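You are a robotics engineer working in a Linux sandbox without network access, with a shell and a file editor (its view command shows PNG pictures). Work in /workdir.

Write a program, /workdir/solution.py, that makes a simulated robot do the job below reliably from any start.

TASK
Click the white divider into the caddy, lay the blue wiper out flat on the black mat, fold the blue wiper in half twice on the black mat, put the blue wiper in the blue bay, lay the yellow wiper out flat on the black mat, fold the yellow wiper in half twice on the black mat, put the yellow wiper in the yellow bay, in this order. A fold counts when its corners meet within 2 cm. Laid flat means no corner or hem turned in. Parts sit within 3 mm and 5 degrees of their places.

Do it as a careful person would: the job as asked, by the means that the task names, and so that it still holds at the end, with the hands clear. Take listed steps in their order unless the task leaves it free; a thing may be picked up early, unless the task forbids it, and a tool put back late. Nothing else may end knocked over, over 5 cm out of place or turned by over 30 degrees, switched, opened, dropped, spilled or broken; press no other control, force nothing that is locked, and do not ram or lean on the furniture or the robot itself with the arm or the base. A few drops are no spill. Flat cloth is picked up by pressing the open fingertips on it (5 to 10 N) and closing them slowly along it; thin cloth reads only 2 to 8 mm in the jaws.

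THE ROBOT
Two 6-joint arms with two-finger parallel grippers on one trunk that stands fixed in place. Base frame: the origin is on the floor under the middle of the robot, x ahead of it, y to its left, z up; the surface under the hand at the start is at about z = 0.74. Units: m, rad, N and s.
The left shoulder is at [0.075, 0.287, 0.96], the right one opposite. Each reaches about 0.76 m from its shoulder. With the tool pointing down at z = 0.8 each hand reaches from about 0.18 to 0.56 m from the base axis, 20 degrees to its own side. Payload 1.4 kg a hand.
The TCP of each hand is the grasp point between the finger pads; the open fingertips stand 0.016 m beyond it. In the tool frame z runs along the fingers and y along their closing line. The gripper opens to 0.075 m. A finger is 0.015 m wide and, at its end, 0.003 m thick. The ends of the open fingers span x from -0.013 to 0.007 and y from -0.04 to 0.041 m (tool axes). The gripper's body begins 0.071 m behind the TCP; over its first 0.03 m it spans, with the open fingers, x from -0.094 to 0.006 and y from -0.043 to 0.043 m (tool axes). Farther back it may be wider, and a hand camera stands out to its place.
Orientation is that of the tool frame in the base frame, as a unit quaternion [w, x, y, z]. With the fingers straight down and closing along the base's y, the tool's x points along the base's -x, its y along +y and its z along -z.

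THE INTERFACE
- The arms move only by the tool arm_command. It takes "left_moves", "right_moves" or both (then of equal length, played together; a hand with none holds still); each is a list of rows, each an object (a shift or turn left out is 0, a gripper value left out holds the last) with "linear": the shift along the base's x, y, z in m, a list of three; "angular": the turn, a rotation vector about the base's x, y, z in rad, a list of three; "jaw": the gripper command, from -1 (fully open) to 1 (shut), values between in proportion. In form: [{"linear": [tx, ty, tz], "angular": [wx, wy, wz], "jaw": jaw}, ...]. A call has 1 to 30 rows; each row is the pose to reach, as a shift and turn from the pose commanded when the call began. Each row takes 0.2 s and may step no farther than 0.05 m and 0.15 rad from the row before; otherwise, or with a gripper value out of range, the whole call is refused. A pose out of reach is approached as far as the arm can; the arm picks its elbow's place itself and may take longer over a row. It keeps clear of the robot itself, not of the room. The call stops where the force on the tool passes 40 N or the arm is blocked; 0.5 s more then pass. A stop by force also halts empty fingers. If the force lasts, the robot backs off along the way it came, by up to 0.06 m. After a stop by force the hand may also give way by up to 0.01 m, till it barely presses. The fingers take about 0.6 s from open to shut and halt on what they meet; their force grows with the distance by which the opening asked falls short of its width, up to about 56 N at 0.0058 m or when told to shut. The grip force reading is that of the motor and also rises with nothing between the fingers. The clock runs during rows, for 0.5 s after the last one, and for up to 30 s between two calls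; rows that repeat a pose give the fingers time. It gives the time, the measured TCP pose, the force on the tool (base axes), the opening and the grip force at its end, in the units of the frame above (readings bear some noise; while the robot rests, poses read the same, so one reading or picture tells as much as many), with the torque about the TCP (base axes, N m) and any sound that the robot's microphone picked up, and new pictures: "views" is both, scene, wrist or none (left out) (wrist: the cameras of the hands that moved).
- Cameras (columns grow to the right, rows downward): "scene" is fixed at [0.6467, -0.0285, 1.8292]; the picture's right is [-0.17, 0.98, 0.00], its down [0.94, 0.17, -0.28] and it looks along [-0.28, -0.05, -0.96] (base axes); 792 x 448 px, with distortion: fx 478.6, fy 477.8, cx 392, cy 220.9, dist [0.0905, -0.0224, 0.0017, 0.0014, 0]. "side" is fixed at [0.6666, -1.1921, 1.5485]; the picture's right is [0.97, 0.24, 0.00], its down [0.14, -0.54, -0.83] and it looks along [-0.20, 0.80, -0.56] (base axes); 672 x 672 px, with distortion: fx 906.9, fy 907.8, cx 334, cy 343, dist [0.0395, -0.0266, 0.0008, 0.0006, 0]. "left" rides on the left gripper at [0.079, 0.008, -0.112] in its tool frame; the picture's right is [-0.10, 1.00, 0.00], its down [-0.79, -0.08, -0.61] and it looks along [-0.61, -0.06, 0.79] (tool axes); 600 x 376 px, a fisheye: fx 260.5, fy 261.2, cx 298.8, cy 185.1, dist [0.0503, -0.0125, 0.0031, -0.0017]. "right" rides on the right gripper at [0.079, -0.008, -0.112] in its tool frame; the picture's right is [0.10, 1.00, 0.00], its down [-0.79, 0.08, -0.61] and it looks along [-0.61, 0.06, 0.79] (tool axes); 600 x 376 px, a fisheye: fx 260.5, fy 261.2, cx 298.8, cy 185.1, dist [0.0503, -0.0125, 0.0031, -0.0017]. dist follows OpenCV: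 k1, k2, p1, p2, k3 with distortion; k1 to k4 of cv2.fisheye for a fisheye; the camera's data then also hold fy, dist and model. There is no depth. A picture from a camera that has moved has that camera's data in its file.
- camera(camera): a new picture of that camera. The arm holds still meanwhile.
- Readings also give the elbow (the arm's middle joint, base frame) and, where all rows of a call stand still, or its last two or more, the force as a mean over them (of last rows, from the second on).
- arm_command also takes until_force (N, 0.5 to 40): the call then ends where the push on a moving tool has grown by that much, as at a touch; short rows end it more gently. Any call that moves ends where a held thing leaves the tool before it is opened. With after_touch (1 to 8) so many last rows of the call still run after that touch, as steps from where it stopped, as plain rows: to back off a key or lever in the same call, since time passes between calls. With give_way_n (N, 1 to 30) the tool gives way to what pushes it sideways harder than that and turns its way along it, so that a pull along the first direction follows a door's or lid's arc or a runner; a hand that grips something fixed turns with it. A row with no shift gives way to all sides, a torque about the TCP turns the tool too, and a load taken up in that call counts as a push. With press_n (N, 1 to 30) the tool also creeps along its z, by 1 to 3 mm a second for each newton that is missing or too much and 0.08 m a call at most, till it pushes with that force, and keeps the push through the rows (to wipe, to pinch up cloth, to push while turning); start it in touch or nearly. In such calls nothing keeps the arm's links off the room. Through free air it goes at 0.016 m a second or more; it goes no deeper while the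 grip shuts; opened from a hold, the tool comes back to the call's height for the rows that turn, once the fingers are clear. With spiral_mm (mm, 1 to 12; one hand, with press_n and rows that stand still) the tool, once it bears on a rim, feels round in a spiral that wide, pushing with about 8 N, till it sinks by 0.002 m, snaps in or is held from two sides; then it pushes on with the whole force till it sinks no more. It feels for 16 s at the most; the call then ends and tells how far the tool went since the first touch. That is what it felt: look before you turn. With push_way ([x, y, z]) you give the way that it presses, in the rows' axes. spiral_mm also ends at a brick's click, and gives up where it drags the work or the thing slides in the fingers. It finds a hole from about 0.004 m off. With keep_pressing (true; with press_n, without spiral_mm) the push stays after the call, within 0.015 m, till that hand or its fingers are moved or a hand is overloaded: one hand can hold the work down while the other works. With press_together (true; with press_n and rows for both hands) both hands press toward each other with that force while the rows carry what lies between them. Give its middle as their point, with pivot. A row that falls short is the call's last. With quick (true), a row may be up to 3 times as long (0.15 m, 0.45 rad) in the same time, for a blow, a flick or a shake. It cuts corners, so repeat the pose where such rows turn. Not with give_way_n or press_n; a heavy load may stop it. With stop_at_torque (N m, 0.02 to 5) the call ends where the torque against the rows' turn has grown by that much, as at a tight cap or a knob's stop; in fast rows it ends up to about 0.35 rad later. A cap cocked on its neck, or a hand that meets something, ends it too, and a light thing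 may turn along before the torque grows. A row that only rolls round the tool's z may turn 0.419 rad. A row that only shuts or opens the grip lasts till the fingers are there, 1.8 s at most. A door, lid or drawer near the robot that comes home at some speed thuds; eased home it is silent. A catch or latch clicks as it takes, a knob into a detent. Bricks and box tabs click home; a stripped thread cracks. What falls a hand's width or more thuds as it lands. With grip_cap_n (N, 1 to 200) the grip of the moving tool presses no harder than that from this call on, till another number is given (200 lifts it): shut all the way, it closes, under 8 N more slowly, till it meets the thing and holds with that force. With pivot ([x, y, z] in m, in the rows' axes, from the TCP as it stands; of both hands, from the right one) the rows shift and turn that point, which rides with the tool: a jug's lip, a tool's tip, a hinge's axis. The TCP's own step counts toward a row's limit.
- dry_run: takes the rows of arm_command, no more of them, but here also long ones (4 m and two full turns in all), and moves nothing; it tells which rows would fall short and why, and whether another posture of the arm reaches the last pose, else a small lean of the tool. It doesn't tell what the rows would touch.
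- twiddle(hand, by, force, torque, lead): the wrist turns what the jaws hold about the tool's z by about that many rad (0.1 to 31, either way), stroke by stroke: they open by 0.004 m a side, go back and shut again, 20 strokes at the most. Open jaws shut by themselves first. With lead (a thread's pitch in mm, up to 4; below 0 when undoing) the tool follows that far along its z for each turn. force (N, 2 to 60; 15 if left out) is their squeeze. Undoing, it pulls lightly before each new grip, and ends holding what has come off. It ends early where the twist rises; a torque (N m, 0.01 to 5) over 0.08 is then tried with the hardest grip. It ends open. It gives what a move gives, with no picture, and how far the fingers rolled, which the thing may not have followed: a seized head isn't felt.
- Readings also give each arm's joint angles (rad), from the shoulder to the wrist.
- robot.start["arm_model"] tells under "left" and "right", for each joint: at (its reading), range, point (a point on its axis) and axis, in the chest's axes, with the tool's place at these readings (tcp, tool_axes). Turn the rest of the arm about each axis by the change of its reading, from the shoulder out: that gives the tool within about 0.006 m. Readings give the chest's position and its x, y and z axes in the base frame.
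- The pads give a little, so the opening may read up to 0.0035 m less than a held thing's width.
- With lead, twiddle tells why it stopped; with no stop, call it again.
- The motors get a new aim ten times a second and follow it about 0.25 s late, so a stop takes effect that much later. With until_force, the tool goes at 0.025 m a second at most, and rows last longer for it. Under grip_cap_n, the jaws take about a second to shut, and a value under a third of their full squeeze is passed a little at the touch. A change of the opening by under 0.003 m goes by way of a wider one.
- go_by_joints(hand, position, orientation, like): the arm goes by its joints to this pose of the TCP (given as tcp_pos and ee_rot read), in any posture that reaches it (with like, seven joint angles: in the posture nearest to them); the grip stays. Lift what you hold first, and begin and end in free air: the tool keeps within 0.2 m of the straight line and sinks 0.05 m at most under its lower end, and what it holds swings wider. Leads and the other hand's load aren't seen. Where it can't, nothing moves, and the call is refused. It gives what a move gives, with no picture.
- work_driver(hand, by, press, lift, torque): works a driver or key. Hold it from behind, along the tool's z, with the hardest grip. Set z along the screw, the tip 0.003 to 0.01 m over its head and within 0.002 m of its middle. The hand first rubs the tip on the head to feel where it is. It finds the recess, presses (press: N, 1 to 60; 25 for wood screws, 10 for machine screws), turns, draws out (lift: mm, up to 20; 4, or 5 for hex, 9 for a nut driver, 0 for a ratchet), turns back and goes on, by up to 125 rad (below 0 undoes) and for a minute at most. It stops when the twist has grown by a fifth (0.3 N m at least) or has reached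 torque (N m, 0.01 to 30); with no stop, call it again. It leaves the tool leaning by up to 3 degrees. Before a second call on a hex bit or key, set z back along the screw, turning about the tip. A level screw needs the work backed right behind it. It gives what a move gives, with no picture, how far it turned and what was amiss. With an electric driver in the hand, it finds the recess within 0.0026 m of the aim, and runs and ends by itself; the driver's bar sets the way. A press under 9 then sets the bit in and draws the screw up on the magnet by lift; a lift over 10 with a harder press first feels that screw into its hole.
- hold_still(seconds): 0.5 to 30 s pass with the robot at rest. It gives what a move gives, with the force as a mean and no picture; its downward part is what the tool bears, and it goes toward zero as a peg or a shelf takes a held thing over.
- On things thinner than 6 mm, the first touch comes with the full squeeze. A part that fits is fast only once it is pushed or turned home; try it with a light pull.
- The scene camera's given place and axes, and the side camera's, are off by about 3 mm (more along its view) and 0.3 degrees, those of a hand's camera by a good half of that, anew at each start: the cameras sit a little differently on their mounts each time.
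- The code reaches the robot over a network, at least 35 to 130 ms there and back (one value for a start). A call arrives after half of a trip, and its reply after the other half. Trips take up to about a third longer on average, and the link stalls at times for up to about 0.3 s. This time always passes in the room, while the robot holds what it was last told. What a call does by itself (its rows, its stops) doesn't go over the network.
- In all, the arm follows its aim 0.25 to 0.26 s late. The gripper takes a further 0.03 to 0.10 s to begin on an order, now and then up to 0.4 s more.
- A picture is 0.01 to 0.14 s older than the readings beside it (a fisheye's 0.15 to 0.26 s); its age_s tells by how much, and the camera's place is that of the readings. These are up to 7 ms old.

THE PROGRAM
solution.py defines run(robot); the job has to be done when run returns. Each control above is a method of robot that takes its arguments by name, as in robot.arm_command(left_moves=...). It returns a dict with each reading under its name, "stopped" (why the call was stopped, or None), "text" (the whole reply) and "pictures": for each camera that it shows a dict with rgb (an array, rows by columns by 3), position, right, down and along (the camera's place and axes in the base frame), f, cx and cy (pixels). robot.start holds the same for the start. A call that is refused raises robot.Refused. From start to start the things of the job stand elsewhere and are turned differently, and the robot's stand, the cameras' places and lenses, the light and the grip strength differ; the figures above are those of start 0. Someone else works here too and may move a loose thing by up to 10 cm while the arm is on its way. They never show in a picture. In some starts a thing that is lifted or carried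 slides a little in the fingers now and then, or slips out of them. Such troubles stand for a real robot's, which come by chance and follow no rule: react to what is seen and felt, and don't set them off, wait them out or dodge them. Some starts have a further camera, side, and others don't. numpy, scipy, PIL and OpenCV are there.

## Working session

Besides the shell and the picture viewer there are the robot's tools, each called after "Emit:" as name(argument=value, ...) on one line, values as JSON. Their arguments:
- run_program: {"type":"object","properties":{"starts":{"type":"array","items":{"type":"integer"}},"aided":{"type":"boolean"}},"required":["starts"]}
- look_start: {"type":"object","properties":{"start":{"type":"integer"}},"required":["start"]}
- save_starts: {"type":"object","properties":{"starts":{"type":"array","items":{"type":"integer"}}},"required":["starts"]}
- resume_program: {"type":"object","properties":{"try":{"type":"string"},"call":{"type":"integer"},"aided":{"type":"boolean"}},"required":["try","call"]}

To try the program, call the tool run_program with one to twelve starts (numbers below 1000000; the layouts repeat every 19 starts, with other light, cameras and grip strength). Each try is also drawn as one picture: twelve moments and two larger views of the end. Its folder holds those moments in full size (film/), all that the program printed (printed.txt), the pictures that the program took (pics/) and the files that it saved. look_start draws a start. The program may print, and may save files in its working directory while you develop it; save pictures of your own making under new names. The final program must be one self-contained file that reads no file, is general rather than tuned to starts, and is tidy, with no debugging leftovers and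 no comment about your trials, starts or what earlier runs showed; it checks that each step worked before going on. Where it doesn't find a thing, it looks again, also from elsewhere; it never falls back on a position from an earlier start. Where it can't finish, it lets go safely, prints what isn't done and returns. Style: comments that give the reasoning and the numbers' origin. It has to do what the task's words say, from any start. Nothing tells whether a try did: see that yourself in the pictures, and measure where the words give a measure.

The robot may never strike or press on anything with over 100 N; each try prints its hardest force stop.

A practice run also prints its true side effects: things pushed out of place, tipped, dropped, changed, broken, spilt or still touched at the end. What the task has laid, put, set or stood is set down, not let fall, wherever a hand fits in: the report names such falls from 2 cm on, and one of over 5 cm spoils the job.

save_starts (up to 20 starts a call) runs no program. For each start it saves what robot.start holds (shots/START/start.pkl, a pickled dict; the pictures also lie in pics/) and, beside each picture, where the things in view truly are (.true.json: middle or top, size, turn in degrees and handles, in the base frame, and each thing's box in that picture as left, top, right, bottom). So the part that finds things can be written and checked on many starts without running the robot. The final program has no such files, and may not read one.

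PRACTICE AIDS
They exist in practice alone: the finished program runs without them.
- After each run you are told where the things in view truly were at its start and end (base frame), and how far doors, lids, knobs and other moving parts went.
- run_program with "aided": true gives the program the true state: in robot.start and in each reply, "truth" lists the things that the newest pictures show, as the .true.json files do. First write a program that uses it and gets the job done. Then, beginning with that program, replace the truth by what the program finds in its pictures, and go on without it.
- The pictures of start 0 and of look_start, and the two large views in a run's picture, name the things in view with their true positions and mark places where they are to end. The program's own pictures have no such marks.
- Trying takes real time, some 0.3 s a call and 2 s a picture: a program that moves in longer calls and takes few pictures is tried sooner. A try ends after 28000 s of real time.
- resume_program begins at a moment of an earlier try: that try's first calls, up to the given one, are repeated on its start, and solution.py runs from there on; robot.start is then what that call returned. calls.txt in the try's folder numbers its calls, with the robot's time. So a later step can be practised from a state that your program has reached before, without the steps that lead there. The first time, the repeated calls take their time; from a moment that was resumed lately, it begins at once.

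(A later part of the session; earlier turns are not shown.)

```bash
cd /workdir; ls parts; wc -l parts/*; cat build.py; cat dev.py; cat solution.py | head -50
```

```text
10_geometry.py
20_landmarks.py
30_arms.py
40_bench.py
50_divider.py
60_outline.py
70_handling.py
75_flat.py
80_fold.py
85_stow.py
  132 parts/10_geometry.py
   98 parts/20_landmarks.py
  337 parts/30_arms.py
  187 parts/40_bench.py
  208 parts/50_divider.py
  145 parts/60_outline.py
  223 parts/70_handling.py
  232 parts/75_flat.py
   86 parts/80_fold.py
  189 parts/85_stow.py
 1837 total
"""Concatenate the parts into a self-contained solution.py."""
import glob,re,sys
s=''.join(open(f).read() for f in sorted(glob.glob('/workdir/parts/*.py')))
s=''.join(l for l in s.splitlines(True) if not re.match(r'\s*(print\("TEST|DEBUG\()',l))
s=re.sub(r'\n{4,}','\n\n\n',s).rstrip()+'\n'
open('/workdir/solution.py','w').write(s); compile(s,'s','exec'); print(len(s.splitlines()),'lines; long:',sum(len(l)>100 for l in s.splitlines()))
"""Development layer: loads the parts, logs to log.txt, keeps the truth."""
import glob, time, os, re, builtins, pickle, traceback
for _f in sorted(glob.glob('/workdir/parts/*.py')): exec(compile(open(_f).read(),_f,'exec'))
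A=np.array
np.set_printoptions(suppress=True,linewidth=200,precision=4)
_log=None
def print(*a):
    global _log
    if _log is None: _log=open('log.txt','w')
    builtins.print(*a,file=_log,flush=True)
TRUTH={}
class Spy:
    def __init__(s,robot): s.r=robot; s.start=robot.start; s.Refused=robot.Refused; s.n=0; s.t=robot.start.get('t',0); s.keep(robot.start)
    def keep(s,r):
        for x in r.get('truth',[]): TRUTH[x['name']]=x
    def __getattr__(s,name):
        def f(**kw):
            t0=time.time(); r=getattr(s.r,name)(**kw); s.n+=1; s.keep(r)
            if name=='arm_command':
                who='/'.join(x.name for x in traceback.extract_stack()[:-1] if x.name not in('play','g','<module>','_run_code','_run_module_as_main','run','move'))[-26:]
                o=''
                for h in HANDS:
                    if h+'_moves' in kw: o+=' | %s %s F%s gap %.1f g%.0f'%(h[0],r[h+'_tcp_pos'],r.get(h+'_mean force',r[h+'_force']),r[h+'_finger_gap']*1e3,r[h+'_grasp_force'])
                print('#%d %s t%.0f(+%.1f)'%(s.n,who,r['t'],r['t']-s.t)+o); s.t=r['t']
                for l in r['text'].split('\n'):
                    if not l.startswith(('t:','left_','right_','chest','left joints','right joints','stops so far')): print('      >>',l[:170])
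            return r
        return f
_learn=Hand.learn
def learn(s,tip,turn,e,sp):
    g=s.error(tip,turn); _learn(s,tip,turn,e,sp); n=s.error(tip,turn)
    print('   look',s.name[0],np.degrees(n[:3]).round(1),(n[3:]*1e3).round(1),'change',np.degrees(n[:3]-g[:3]).round(1),((n-g)[3:]*1e3).round(1),'sd %.1f'%(np.sqrt(np.diag(sp)[3:].max())*1e3))
Hand.learn=learn
def guard(f):
    def g(robot):
        try: f(Spy(robot))
        except Exception: print(traceback.format_exc()); builtins.print('EXC')
    return g
def seed(): return int(re.search(r'start(\d+)',os.getcwd()).group(1))
def own(name): return A(TRUTH[name+' wiper']['own_corners'])
def show(n):
    t=TRUTH.get(n+' wiper')
    if t: print('   TRUTH',n,t['own_corners'],t['lies_open'],t['top_z'])
_n=[0]
def save(im,label=''):
    im=np.ascontiguousarray(np.clip(im,0,255).astype(np.uint8)); cv2.putText(im,label,(4,im.shape[0]-6),0,0.45,(255,255,255),1)
    _n[0]+=1; cv2.imwrite('s%03d.png'%_n[0],im[:,:,::-1]); print('SNAP',_n[0],label)
import json
def d_mask(f,name):
    v=(f[...,2]-f[...,0])/(f[...,2]+f[...,0]+20); return v>0.25 if name=='blue' else v<-0.38
def runno(): return int(re.search(r'(\d+)_start',os.getcwd()).group(1))
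def must(ok):
    if not ok: raise Trouble('short')
def fix_start(robot):
    if 'arm_model' not in robot.start: robot.start['arm_model']=pickle.load(open('/workdir/shots/%d/start.pkl'%(seed()%19),'rb'))['arm_model']
def spread(C): return max(norm(A(p)-q) for p in C for q in C)*1e3
HOOK={}
def DEBUG(what,s,*a):
    if what in HOOK: HOOK[what](s,*a)
LAST=[None]; _ov=Workplace.overview
def ov(s): LAST[0]=_ov(s); return LAST[0]
Workplace.overview=ov
def rec(s,label,im=None,**kw):
    t=TRUTH.get('%s wiper'%s.colour); _n[0]+=1; d=dict(i=_n[0],l=label,col=s.colour,call=s.arms.robot.n,t=s.arms.reply['t'],gap=[s.arms.gap(h) for h in HANDS],sq=[s.arms.squeeze(h) for h in HANDS],**kw)
    if t: d.update(C=A(t['own_corners'])+s.bench.mat-TRUTH['black mat']['top'],open=t['lies_open'],top=t['top_z'])
    if im is not None: d['im']='p%03d.jpg'%_n[0]; cv2.imwrite(d['im'],np.clip(im,0,255).astype(np.uint8)[...,::-1],[1,92])
    with open('rec.jsonl','a') as f: f.write(json.dumps(d,default=lambda x:np.round(x,4).tolist())+'\n')
    print('REC',_n[0],label)
def keep(s,c,label):
    pickle.dump((dict(c,rgb=np.clip(c['rgb'],0,255).astype(np.uint8)),dict(TRUTH),s.bench.__dict__),open('k%03d_%s_%s.pkl'%(_n[0],s.colour,label),'wb'))
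def top(s,m=None,r=0.25,px=300):
    m=s.bench.mat+[0,0.03+0.15*(s.outline is not None and s.outline.middle[1]>s.bench.mat[1]+0.2),0] if m is None else m
    v=TopView(LAST[0],m-r,m+r,0.746,2*r/px); im=np.clip(v.rgb,0,255).astype(np.uint8)
    if s.colour+' wiper' in TRUTH:
        for p in own(s.colour)+s.bench.mat-TRUTH['black mat']['top']: cv2.circle(im,tuple(np.round(v.cell(p)).astype(int)),1,(255,0,0),-1)
    return im
_see=Handling.see
def see(s):
    o=_see(s)
    if isinstance(s,(LayFlat,ShakeOut)): q=Quad(o); rec(s,'see',top(s),share=o.share,sides=q.sides,blunt=q.bluntness,wav=q.waviness,Q=q.corners); keep(s,LAST[0],'see')
    return o
Handling.see=see
def quadrec(l,r): return lambda s,q:(rec(s,l,top(s,q.middle,r),share=s.outline.share,sides=q.sides,blunt=q.bluntness,wav=q.waviness,Q=q.corners,angle=q.angle),keep(s,LAST[0],l))
def wrist(l,h='right',crop=np.s_[20:320,130:470]): return lambda s,*a:rec(s,l,s.arms.picture(h)['rgb'][crop]*1.3,tip=s.arms.where(h)[0])
def _scooped(s,G):
    for h in G:
        if s.arms.gap(h)<0.0008 or isinstance(s,Stow): rec(s,'scoop_'+h[0],s.arms.picture(h)['rgb'][20:320,130:470]*1.3)
def sidepic(s,l,h='right'):
    rec(s,l,s.arms.picture(h)['rgb'][0:376,60:540]*1.3,tip=s.arms.where(h)[0])
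    try: c=s.arms.picture('side'); t=s.arms.where(h)[0]; x,y=np.clip(project(c,at(t,(t[2]+0.74)/2)+[0.05,0,0]),110,560).astype(int); rec(s,l+'S',c['rgb'][y-110:y+110,x-110:x+110]*1.3)
    except Exception: pass
def swung(s,h,cam,k):
    im=cam['rgb']*1.3; cv2.circle(im,tuple(project(cam,at(k,0.7455)).round().astype(int)),2,(255,0,0),-1); rec(s,'swung',im[:,60:540],tip=cam['hand'][0],k=k); keep(s,cam,'swung')
def _pinching(s,poses):
    if isinstance(s,Fold):
        for h in HANDS: rec(s,'pinching_'+h[0],tip=s.arms.where(h)[0],yaw=tool_angles(s.arms.where(h)[1]))
HOOK.update(flat=quadrec('flat',0.19),fold1=lambda s,h:rec(s,'fold1',hand=h,tip=s.arms.where(h)[0]),swung=swung,down=lambda s,h:rec(s,'down',tip=s.arms.where(h)[0]),fold2=quadrec('fold2',0.12),scooped=_scooped,
    pinching=_pinching,wall=wrist('wall'),under=wrist('under'),stow=lambda s,c,oh:(rec(s,'stow',top(s,s.bay+[0,0.15,0],0.28),oh=oh,bay=s.bay),keep(s,c,'stow')))
HOOK['in']=lambda s:rec(s,'in')
HOOK['hung1']=lambda s:rec(s,'hung1')
whole=run
def lab(robot,variants,**kw):
    """the variant goes by start and colour"""
    P.update(most=0.2,tries=1,rounds=14,stows=5); P.update(kw); base=dict(P); w=Workplace(robot); DividerStep(w).run()
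    for k,col in enumerate(BAYS):
        i=(seed()+k*(1+seed()//len(variants)%max(len(variants)-1,1)))%len(variants); P.update(base); P.update(variants[i]); print('VARIANT',col,i)
        try:
            if P['tries']>1: fold_neatly(w,col)
            else:
                LayFlat(w,col).run()
                try: Fold(w,col).run()
                except Trouble as t:
                    print('Folding:',t)
                    if 'corners' not in str(t): raise
            Stow(w,col).run(); print('Done:',col)
        except Trouble as t: print('Giving up:',t); return
def bed(robot,cls,col='blue',**kw):
    fix_start(robot); P.update(kw); s=cls(Workplace(robot),col)
    if col=='yellow': s.bench.empty_bays.remove('blue')
    return s
T0=time.time()
class TimeError(Exception): pass
def ov(s):
    if time.time()-T0>P.get('cap',1140): raise TimeError()
    LAST[0]=_ov(s); return LAST[0]
Workplace.overview=ov
import sys; sys.path[:0]=['/workdir','/workdir/tmp']
from dev import *
@guard
def run(robot):
    lab(robot,[dict(pinch=0.045),dict(pinch=0.051)],tries=1,rounds=24,cap=720)
```

```bash
cd /workdir; grep -n "" runs/279_start217/printed.txt | cut -c1-220 | head -120
```

```text
(no output)
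```

```bash
cd /workdir; cat parts/10_geometry.py parts/20_landmarks.py parts/30_arms.py
```

```text
import itertools
import re

import cv2
import numpy as np
from scipy.ndimage import binary_fill_holes, gaussian_filter1d, maximum_filter1d
from scipy.spatial.transform import Rotation

# ----------------------------------------------------------------------------------------------
# Geometry and cameras. Lengths are in m; headings and tilts are in degrees.
# ----------------------------------------------------------------------------------------------

TABLE_Z = 0.74  # from the robot's description
UP = np.array([0.0, 0.0, 1.0])
norm = np.linalg.norm


class Trouble(Exception):
    """A step could not be done."""


def need(result, otherwise):
    """Pass a result on, or end the step where there is none."""
    if result is None or result is False or result is np.False_:
        raise Trouble(otherwise)
    return result


def listed(item):
    return item if isinstance(item, list) else [item]


def wrap(angle, period=360):
    return (angle + period / 2) % period - period / 2


def heading(v):
    return np.degrees(np.arctan2(v[1], v[0]))


def toward(angle):
    return np.array([np.cos(np.radians(angle)), np.sin(np.radians(angle)), 0.0])


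def spun(v, angle):
    return Rotation.from_euler("z", angle, degrees=True).apply(v)


def unit(v):
    return np.asarray(v, float) / (norm(v) + 1e-12)


def at(point, z):
    return np.array([point[0], point[1], z])


def mix(a, b, share):
    return a + (b - a) * share


def rectangle(middle, length, width, angle):
    """Corners, anticlockwise, of a level rectangle whose length lies along the heading."""
    u, v = toward(angle) * length / 2, toward(angle + 90) * width / 2
    return middle + np.array([-u - v, u - v, u + v, v - u])


def depth_inside(polygon, points):
    """How far each point lies inside a convex anticlockwise polygon (below 0: outside)."""
    a = np.asarray(polygon)[:, :2]
    along = np.roll(a, -1, axis=0) - a
    inward = np.column_stack([-along[:, 1], along[:, 0]]) / norm(along, axis=1)[:, None]
    return (np.asarray(points)[..., :2] @ inward.T - (a * inward).sum(1)).min(-1)


def project(cam, points):
    """Pixels of points in the base frame, by OpenCV's two lens models."""
    d = np.asarray(points, float) - cam["position"]
    x, y, z = d @ cam["right"], d @ cam["down"], d @ cam["along"]
    k = cam.get("dist", np.zeros(5))
    if cam.get("model") == "fisheye":
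        r = np.hypot(x, y) + 1e-12
        t = np.arctan2(r, z)
        t2 = t * t
        s = t * (1 + t2 * (k[0] + t2 * (k[1] + t2 * (k[2] + t2 * k[3])))) / r
        u, v = x * s, y * s
    else:
        a, b = x / z, y / z
        r2 = a * a + b * b
        s = 1 + r2 * (k[0] + r2 * (k[1] + r2 * k[4]))
        u = a * s + 2 * k[2] * a * b + k[3] * (r2 + 2 * a * a)
        v = b * s + k[2] * (r2 + 2 * b * b) + 2 * k[3] * a * b
    return np.stack([cam["f"] * u + cam["cx"], cam.get("fy", cam["f"]) * v + cam["cy"]], -1)


def sample(image, pixels):
    pixels = pixels.astype(np.float32)
    return cv2.remap(image, pixels[..., 0], pixels[..., 1], cv2.INTER_LINEAR)


def displaced(cam, error, pivot):
    """The camera turned by the rotation vector error[:3] about pivot and shifted by error[3:]."""
    turn = Rotation.from_rotvec(error[:3]).as_matrix()
    axes = {name: turn @ cam[name] for name in ("right", "down", "along")}
    return dict(cam, position=pivot + turn @ (cam["position"] - pivot) + error[3:], **axes)


class TopView:
    """A picture redrawn on a level plane: rows run along the base's x, columns along its y."""

    def __init__(self, cam, low, high, z, pitch):
        self.low, self.z, self.pitch = np.asarray(low[:2], float), z, pitch
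        self.points = self.grid(low, high, z, pitch)
        pixels = project(cam, self.points)
        self.rgb = sample(cam["rgb"].astype(np.float32), pixels)
        self.seen = sample(cam["clear"].astype(np.float32), pixels) > 0.99
        self.seen &= (self.points - cam["position"]) @ cam["along"] > 0

    @staticmethod
    def grid(low, high, z, pitch):
        x, y = np.meshgrid(np.arange(low[0], high[0], pitch), np.arange(low[1], high[1], pitch),
                           indexing="ij")
        return np.stack([x, y, np.full_like(x, z)], -1)

    def place(self, cells):
        """Base-frame points of OpenCV (column, row) cells."""
        xy = self.low + np.reshape(cells, (-1, 2))[:, ::-1] * self.pitch
        return np.column_stack([xy, np.full(len(xy), self.z)])

    def cell(self, points):
        return ((np.asarray(points)[..., :2] - self.low) / self.pitch)[..., ::-1]


# ----------------------------------------------------------------------------------------------
# Straight edges as landmarks. The hand is truly some degrees and millimetres from where it is
# read, so its camera is located by the borders of the mat, the table top and the bay labels.
# ----------------------------------------------------------------------------------------------

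GREEN_EDGE, LABEL_EDGE = 0, 1  # what lies on an edge's bright side


def greenish(rgb, in_glare=0.02):
    """Where the table top shows. Ratios of channels stay the same in shade, but pale in glare."""
    log = np.log(rgb + 6)
    green = log[..., 1] - (log[..., 0] + log[..., 2]) / 2  # table about 0.2, grey things 0
    least = np.interp(rgb[..., 1], [130, 200], [0.08, in_glare])
    return (green > least) & (np.abs(log[..., 0] - log[..., 2] + 0.08) < 0.42)


def coloured(rgb):
    """Where something is strongly blue or yellow."""
    return np.abs(np.log((rgb[..., 0] + 6) / (rgb[..., 2] + 6))) > 0.55


def edge_points(polygon, bright_inside, kind, step):
    """Rows of (point, direction to the bright side, kind) round an anticlockwise polygon."""
    rows = []
    for a, b in zip(polygon, np.roll(polygon, -1, axis=0)):
        along = unit(b - a)
        bright = np.cross(UP, along) * (1 if bright_inside else -1)
        rows += [[*(a + along * s), *bright, kind]
                 for s in np.arange(step, norm(b - a) - step / 2, step)]
    return np.array(rows)


def edge_layers(cam):
    """Brightness, is table green, is strongly coloured, is not hidden."""
    rgb = cv2.GaussianBlur(cam["rgb"].astype(np.float32), (0, 0), 0.7)
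    soft = cv2.GaussianBlur(rgb, (0, 0), 1.0)
    return np.dstack([rgb.max(-1), greenish(soft), coloured(soft), cam["clear"]])


def match_edges(cam, layers, edges, reach):
    """Seek each edge point up to reach pixels across its edge: indices, pixels, normals."""
    points, bright = edges[:, :3], edges[:, 3:6]
    pixel = project(cam, points)
    along = project(cam, points + 0.001 * np.cross(bright, UP)) - pixel
    normal = along[:, ::-1] * [-1, 1] / (norm(along, axis=1)[:, None] + 1e-12)
    per_mm = ((project(cam, points + 0.001 * bright) - pixel) * normal).sum(1)
    normal *= np.sign(per_mm)[:, None]
    shown = ((pixel > 3) & (pixel < np.array(layers.shape[1::-1]) - 4)).all(1)
    ahead = (points - cam["position"]) @ cam["along"] > 0.02
    index = np.flatnonzero(shown & ahead & (np.abs(per_mm) > 0.1))
    if not len(index):
        return index, pixel[index], normal[index]
    steps = np.arange(-reach - 4, reach + 4.01, 0.5)
    line = sample(layers, pixel[index, None] + steps[:, None] * normal[index, None])
    k = 7  # the two sides are read 3.5 pixels from the edge, outside the lens's blur
    steps, here, light, dark = steps[k:-k], line[:, k:-k], line[:, 2 * k:], line[:, :-2 * k]
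    slope = line[:, k + 1:1 - k, 0] - line[:, k - 1:-1 - k, 0]
    good = (light[..., 3] > 0.99) & (dark[..., 3] > 0.99) & (dark[..., 1:3] < 0.5).all(-1)
    good &= light[..., 0] + 4 > 1.2 * (dark[..., 0] + 4)
    label = (light[..., 2] > 0.5) | (light[..., 0] > 200)  # coloured, or bleached by glare
    good &= np.where(edges[index, 6, None] == GREEN_EDGE, light[..., 1] > 0.5, label)
    good[:, 1:-1] &= (slope[:, 1:-1] >= slope[:, :-2]) & (slope[:, 1:-1] > slope[:, 2:])
    good[:, [0, -1]] = False
    score = good * slope / (here[..., 0] + 10) * np.exp(-0.5 * (steps / reach) ** 2)
    row = np.flatnonzero(score.max(1) > 0.03)
    peak, index = score.argmax(1)[row], index[row]
    a, b, c = (slope[row, peak + i] for i in (-1, 0, 1))
    offset = steps[peak] + 0.25 * (a - c) / (a - 2 * b + c - 1e-9)
    return index, pixel[index] + offset[:, None] * normal[index], normal[index]


def fit_edges(cam_of, layers, edges, guess, spread, reaches):
    """Robustly fit the parameters x of cam_of(x), narrowing the search from round to round.

    spread is the covariance of the guess. Gives x, the information that the picture alone
    holds about x, and the indices of the edge points that fit within a pixel.
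    """
    x, prior = guess.copy(), np.linalg.inv(spread)
    for reach in reaches:
        index, pixel, normal = match_edges(cam_of(x), layers, edges, reach)
        if len(index) < 6:
            return guess, np.zeros_like(prior), index[:0]

        def miss(v):
            return ((project(cam_of(v), edges[index, :3]) - pixel) * normal).sum(1)

        now, step = miss(x), np.zeros(len(x))
        slope = np.column_stack([(miss(x + 1e-4 * e) - now) / 1e-4 for e in np.eye(len(x))])
        for scale in reach / np.array([2, 3, 5, 7, 7]):
            left = now + slope @ step
            weight = 1 / (1 + (left / scale) ** 2) / (2 * scale) ** 2
            information = slope.T @ (slope * weight[:, None])
            step -= np.linalg.solve(information + prior,
                                    slope.T @ (weight * left) + prior @ (x + step - guess))
        x = x + step
    return x, information, index[np.abs(miss(x)) < 1]


# ----------------------------------------------------------------------------------------------
# The arms. A pose is (place of the fingertips, orientation of the tool).
# ----------------------------------------------------------------------------------------------

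HANDS = ("left", "right")
SIDE = {"left": 1, "right": -1}
TIP = np.array([-0.003, 0.0, 0.016])  # middle of the fingers' ends, from the TCP, in tool axes
OPEN = 0.075
POINT_DOWN = Rotation.from_matrix(np.diag([-1.0, 1.0, -1.0]))
# Link lengths and joint ranges, read off robot.start["arm_model"].
SHOULDER_OUT, SHOULDER_Z, UPPER_ARM, FOREARM, WRIST_LINK = 0.02, 0.96, 0.264, 0.2522, 0.074
WRIST_FROM_TCP = np.array([-0.0442, 0.0, -0.1665])
MOST_TWIST = 104  # the wrist rolls by 118 degrees either way; leaning the tool uses up the rest
# The hand's camera hangs under a tool that leans outward: at this tilt it clears the table by 2 cm.
LOW_TILT = 38
CLEAR_OF_TRUNK = 0.215  # the least x for the middle of a hand's camera
TRAVEL_Z = TABLE_Z + 0.075  # the divider and a crumpled wiper stand up to 66 mm high


def tool(yaw, tilt=0.0, roll=0.0):
    """Fingers down and closing across the heading yaw.

    Their tips lean that way by tilt, and the wrist to the left of it by roll.
    """
    return Rotation.from_euler("ZXY", [yaw, -roll, -tilt], degrees=True) * POINT_DOWN


def lean(turn, way, angle):
    """The orientation with the wrist swung toward the heading way."""
    return Rotation.from_rotvec(toward(way + 90) * np.radians(angle)) * turn


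def tool_angles(turn):
    """The yaw, tilt and roll from which tool() makes this orientation."""
    yaw, roll, tilt = (turn * POINT_DOWN).as_euler("ZXY", degrees=True)
    return yaw, -tilt, -roll


def hands_apart(poses):
    """Whether two grippers keep clear, each taken as 6 cm balls round body, camera and wrist."""
    balls = np.array([(-0.055, 0, -0.09), (0, 0, -0.09), (0.06, 0, -0.115), WRIST_FROM_TCP])
    one, other = (tip + turn.apply(balls - TIP) for tip, turn in poses)
    return norm(one[:, None] - other, axis=-1).min() > 0.12


class Hand:
    """One arm's reach, and what its camera has shown about the error of its readings."""

    # The error (rotation vector, shift) is taken as offsets of the six joints, plus the scene
    # camera's own offset, plus a part that changes over a hand's width, plus the gears' play.
    JOINT_SPREAD = np.radians([1.5, 2.5, 3.5, 4.0, 1.5, 2.5]) ** 2
    FRAME_SPREAD = np.diag([0.006] * 3 + [0.006] * 3) ** 2
    LOCAL_SPREAD = np.diag([0.005] * 3 + [0.002] * 3) ** 2
    PLAY_SPREAD = np.diag([0.003] * 3 + [0.0015] * 3) ** 2

    def __init__(self, name, start):
        self.name = name
        self.base = at(start["arm_model"][name]["point"][0], SHOULDER_Z)
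        self.sightings, self.weights = [], []

    def posture(self, tip, turn):
        """Inverse kinematics: least room to a joint's end (rad), the joints' axes and places."""
        axes = turn.as_matrix()
        wrist = tip + axes @ (WRIST_FROM_TCP - TIP)
        out = unit(at(wrist - self.base, 0))
        across = np.array([-out[1], out[0], 0.0])
        pitch = np.arctan2(axes[:, 2] @ out, axes[2, 2]) % (2 * np.pi)
        shoulder = self.base + SHOULDER_OUT * out
        knuckle = wrist - WRIST_LINK * (np.sin(pitch) * out + np.cos(pitch) * UP)
        span = knuckle - shoulder
        cosine = (span @ span - UPPER_ARM ** 2 - FOREARM ** 2) / (2 * UPPER_ARM * FOREARM)
        bend = np.arccos(min(max(cosine, -1), 1))
        lift = np.arctan2(span @ out, span[2]) - np.arctan2(FOREARM * np.sin(bend),
                                                            UPPER_ARM + FOREARM * np.cos(bend))
        elbow = shoulder + UPPER_ARM * (np.sin(lift) * out + np.cos(lift) * UP)
        swing = np.sin(pitch) * UP - np.cos(pitch) * out
        # The elbow reads 0.24 rad when straight; it is kept 0.3 rad short of that singularity.
        room = min(bend - 0.3, 2.814 - bend, 2.059 - lift, 1.535 + lift,
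                   1.535 - abs(pitch - lift - bend - 0.24),
                   2.059 - np.arccos(min(max(-axes[:, 0] @ swing, -1), 1)))
        return (room, np.array([UP, across, across, across, swing, axes[:, 2]]),
                np.array([self.base, shoulder, elbow, knuckle, wrist, wrist]))

    def bearing(self, point):
        return heading(point - self.base)

    def least_tilt(self, tip, yaw, least=0):
        """The least tilt with which the fingertips reach a place, or None."""
        if self.bearing(tip) * SIDE[self.name] < -57:
            return None  # farther across, the forearm would meet the trunk
        if abs(yaw - self.bearing(tip)) > MOST_TWIST:
            return None
        most = min(80, LOW_TILT + 250 * max(tip[2] - TABLE_Z - 0.01, 0))
        error = self.error(tip, tool(yaw, least))
        read_tip, undo = tip - error[3:], Rotation.from_rotvec(-error[:3])
        for tilt in np.arange(min(least, most), most + 1, 2):
            if self.posture(read_tip, undo * tool(yaw, tilt))[0] > 0.13:
                return tilt
        return None

    def pose(self, tip, yaw, least=0):
        tilt = self.least_tilt(tip, yaw, least)
        return tip, tool(yaw, max(least, LOW_TILT) if tilt is None else tilt)

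    def leaning(self, tip, turn):
        """The pose with its fingertips leant outward just as far as the reach needs."""
        axis = toward(self.bearing(tip) - 90)
        for angle in np.radians(np.arange(0, 62, 2)):
            pose = tip, Rotation.from_rotvec(angle * axis) * turn
            if self.posture(*self.corrected(pose, -1))[0] > 0.13:
                break
        return pose

    def _features(self, tip, turn):
        _, axes, places = self.posture(tip, turn)
        jacobian = np.hstack([axes, np.cross(axes, tip - places)]).T
        return jacobian, np.concatenate([tip / 0.12, turn.as_matrix().ravel() / 1.2])

    def _kinship(self, a, b):
        near = np.exp(-0.5 * np.sum((a[1] - b[1]) ** 2))
        return (a[0] * self.JOINT_SPREAD) @ b[0].T + self.FRAME_SPREAD + near * self.LOCAL_SPREAD

    def error(self, tip, turn):
        """The expected error of the readings at a pose (Gaussian process regression)."""
        if not self.sightings:
            return np.zeros(6)
        here = self._features(tip, turn)
        error = sum(self._kinship(here, s[0]) @ w for s, w in zip(self.sightings, self.weights))
        # The play stays as last seen so long as the hand has hardly moved.
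        still = np.exp(-0.5 * np.sum((here[1] - self.sightings[-1][0][1]) ** 2) / 0.6 ** 2)
        return error + still * self.PLAY_SPREAD @ self.weights[-1]

    def learn(self, tip, turn, error, spread):
        self.sightings = self.sightings[-19:] + [(self._features(tip, turn), error, spread)]
        matrix = np.block([[self._kinship(a[0], b[0]) + (a is b) * (a[2] + self.PLAY_SPREAD)
                            for b in self.sightings] for a in self.sightings])
        errors = np.concatenate([s[1] for s in self.sightings])
        self.weights = np.linalg.solve(matrix, errors).reshape(-1, 6)

    def corrected(self, pose, sign):
        """From a read pose to the true one (sign 1), or back (sign -1)."""
        error = sign * self.error(*pose)
        return pose[0] + error[3:], Rotation.from_rotvec(error[:3]) * pose[1]


class Arms:
    """Moves the hands to true poses and gives pictures with true camera places."""

    def __init__(self, robot):
        self.robot, self.reply = robot, robot.start
        self.hand = {name: Hand(name, robot.start) for name in HANDS}
        self.commanded = {name: self.read(name) for name in HANDS}
        self.landmarks = self.grey_patch = None
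        self.tint = {}

    def read(self, name):
        w, x, y, z = self.reply[name + "_ee_rot"]
        turn = Rotation.from_quat([x, y, z, w])
        return self.reply[name + "_tcp_pos"] + turn.apply(TIP), turn

    def where(self, name):
        return self.hand[name].corrected(self.read(name), 1)

    def gap(self, name):
        return self.reply[name + "_finger_gap"]

    def squeeze(self, name):
        return self.reply[name + "_grasp_force"]

    def heard(self):
        return self.reply["text"].partition("heard:")[2].partition("\n")[0]

    def push(self, name):
        """How hard the hand bears on what is under it."""
        return self.reply.get(name + "_mean force", self.reply[name + "_force"])[2]

    def play(self, rows, views=None, **options):
        """Play each hand's rows of (fingertips, orientation, opening), given as they are read.

        Tells whether all of them were reached.
        """
        if "press_n" in options:
            options["push_way"] = [0, 0, -1]  # along leaning fingers it would skid
        while all(rows.values()):
            call = dict(options)
            for name in rows:
                tip, turn = self.commanded[name]
                moves = call[name + "_moves"] = []
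                for to, to_turn, gap in rows[name][:30]:
                    shift = to - to_turn.apply(TIP) - tip + turn.apply(TIP)
                    moves.append({"linear": shift.tolist(),
                                  "angular": (to_turn * turn.inv()).as_rotvec().tolist()})
                    if gap is not None:
                        moves[-1]["jaw"] = float(np.clip(1 - 2 * gap / OPEN, -1, 1))
                    self.commanded[name] = to, to_turn
                if views and len(rows[name]) <= 30:
                    call["views"] = views
            self.reply = self.robot.arm_command(**call)
            text = self.reply["text"]
            short = bool(self.reply["stopped"]) or "out of reach" in text
            if short or "press_n" in options:
                self.settle(rows)
            # Cloth that only settles in the jaws stops a call too; the caller checks its grip.
            stirred = re.search(r"stopped in row (\d+).*left the tool", text)
            if short and not stirred:
                return False
            rows = {name: r[int(stirred[1]) if stirred else 30:] for name, r in rows.items()}
            if stirred and all(rows.values()):  # the arm was behind its rows when it stopped
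                bridge = self.rows_through({name: r[0][:2] for name, r in rows.items()}, 0.2, None)
                rows = {name: bridge[name][:-1] + rows[name] for name in rows}
        return True

    def rows_through(self, ways, speed, gap):
        rows, last = {name: [] for name in ways}, dict(self.commanded)
        gaps = gap if isinstance(gap, dict) else dict.fromkeys(ways, gap)
        for stage in zip(*map(listed, ways.values())):
            goal = dict(zip(ways, stage))
            shift = {name: goal[name][0] - last[name][0] for name in ways}
            swing = {name: (goal[name][1] * last[name][1].inv()).as_rotvec() for name in ways}
            # A row lasts 0.2 s and may turn 0.15 rad.
            count = max(int(max(norm(shift[name]) / (0.2 * speed), norm(swing[name]) / 0.12))
                        for name in ways) + 1
            for name, share in itertools.product(ways, np.arange(1, count + 1) / count):
                rows[name].append((last[name][0] + share * shift[name],
                                   Rotation.from_rotvec(share * swing[name]) * last[name][1],
                                   gaps[name]))
            last = goal
        return rows

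    def move(self, ways, **options):
        """Move hands together through true poses: ways holds a pose or a list for each hand."""
        return self.glide({name: [self.hand[name].corrected(pose, -1) for pose in listed(way)]
                           for name, way in ways.items()}, **options)

    def glide(self, ways, speed=0.15, gap=None, rest=0, **options):
        """The same for poses as they are read; rest rows at the end let the arm catch up."""
        rows = self.rows_through(ways, speed, gap)
        if options.get("views"):
            rest = max(rest, 3)  # the arm and the picture are each a quarter of a second late
        return self.play({name: r + r[-1:] * rest for name, r in rows.items()}, **options)

    def travel(self, goals, **options):
        """Go to poses in arcs round the shoulders, high enough to pass over everything."""
        ways = {}
        for name, (goal, goal_turn) in goals.items():
            hand, ends = self.hand[name], (self.where(name), (goal, goal_turn))
            floor = TRAVEL_Z if norm((goal - ends[0][0])[:2]) > 0.03 else 0
            ends = np.array([(hand.bearing(tip), norm((tip - hand.base)[:2]), max(tip[2], floor),
                              *tool_angles(turn)) for tip, turn in ends])
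            ends[:, 3] = ends[:, 0] + np.clip(wrap(ends[:, 3] - ends[:, 0]), -MOST_TWIST, MOST_TWIST)
            ways[name] = [hand.leaning(at(hand.base + radius * toward(bearing), z), tool(*turn))
                          for bearing, radius, z, *turn in np.linspace(*ends, 5)]
            ways[name].append((goal, goal_turn))
        done = self.move(ways, speed=0.22, rest=1, **options)
        self.settle(goals)
        return done

    def untangle(self, name, tip, turn):
        """Let the robot find its own way to a pose, where a straight one has failed."""
        try:
            self.reply = self.robot.go_by_joints(hand=name, position=(tip - turn.apply(TIP)).tolist(),
                                                 orientation=np.roll(turn.as_quat(), 1).tolist())
        except self.robot.Refused as refusal:
            print(f"The {name} arm finds no way: {refusal}")
        self.settle([name])

    def stay(self, names, gaps, **options):
        """Hold the pose for one row for each opening in gaps (None leaves the fingers be)."""
        return self.play({name: [(*self.commanded[name], gap) for gap in gaps] for name in names},
                         **options)

    def rise(self, names, height, **options):
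        """Lift straight up, leaning the tool only where the reach needs it."""
        poses = {name: self.where(name) for name in names}
        done = self.move({name: self.hand[name].leaning(tip + height * UP, turn)
                          for name, (tip, turn) in poses.items()}, **options)
        self.settle(names)
        return done

    def settle(self, names):
        """In free air the arm rests where it is told: this sheds what pressing left unknown."""
        self.commanded.update({name: self.read(name) for name in names})

    def picture(self, camera):
        """The picture that came with the last move, or a new one, without its colour cast."""
        cam = self.reply["pictures"].pop(camera, None)
        cam = dict(cam or self.robot.camera(camera=camera)["pictures"][camera])
        cam["clear"] = np.ones(cam["rgb"].shape[:2], bool)
        if camera in HANDS:
            cam["clear"] = clear_of_gripper(cam, *self.read(camera), self.gap(camera))
        if camera not in self.tint and self.grey_patch is not None:
            seen = sample(cam["rgb"] * cam["clear"][..., None], project(cam, self.grey_patch))
            grey = seen[(seen.min(-1) > 25) & (seen.min(-1) > 0.7 * seen.max(-1))]
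            if len(grey) > 400:
                self.tint[camera] = np.float32(grey.mean() / grey.mean(0))
        cam["rgb"] = cam["rgb"] * self.tint.get(camera, np.ones(3, np.float32))
        return cam

    def look(self, name, landmarks=None):
        """A picture of the hand's camera at its true place; the hand learns from it."""
        cam, hand, (tip, turn) = self.picture(name), self.hand[name], self.read(name)
        guess = hand.error(tip, turn)
        edges = (landmarks or self.landmarks)(displaced(cam, guess, tip)["position"])
        # Unseen, the hand may be 6 degrees (30 pixels) off; later, a degree or two.
        angle, shift, reaches = 0.06, 0.012, (30, 20, 10, 5, 3, 3)
        if len(hand.sightings) > 1:
            angle, shift, reaches = 0.015, 0.006, (12, 7, 4, 3)
        error, information, fitted = fit_edges(lambda x: displaced(cam, x, tip), edge_layers(cam),
                                               edges, guess,
                                               np.diag([angle] * 3 + [shift] * 3) ** 2, reaches)
        if len(fitted) >= 35:
            hand.learn(tip, turn, error, np.linalg.inv(information / 2 + np.eye(6) * 100))
        cam["located"] = len(fitted) >= 100
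        if not cam["located"]:
            error = hand.error(tip, turn)
        cam["hand"] = tip + error[3:], Rotation.from_rotvec(error[:3]) * turn
        return displaced(cam, error, tip)


def clear_of_gripper(cam, tip, turn, gap):
    """The pixels of a hand's camera that lie inside its image circle and beside the gripper."""
    g = gap / 2
    # Hulls, in tool axes, that just cover a finger and the gripper's body in the picture.
    finger = np.array([(0.004, g - 0.001, 0.018), (0.004, g + 0.005, 0.018),
                       (0.008, g + 0.013, -0.03), (0.012, g + 0.021, -0.068),
                       (0.004, g + 0.02, -0.082), (-0.055, g - 0.002, -0.068),
                       (0.008, g - 0.001, -0.068)])
    body = [(0.008, s * y, z) for s in (1, -1)
            for y, z in ((0.044, -0.071), (0, -0.071), (0.04, -0.095), (0.03, -0.125))]
    clear = np.zeros(cam["rgb"].shape[:2], np.uint8)
    cv2.circle(clear, (round(cam["cx"]), round(cam["cy"])), clear.shape[1] // 2 - 2, 1, -1)
    for solid in (finger, finger * [1, -1, 1], body):
        pixels = project(cam, tip + turn.apply(solid - TIP))
        cv2.fillConvexPoly(clear, cv2.convexHull(pixels.astype(np.int32)), 0)
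    return clear > 0
```

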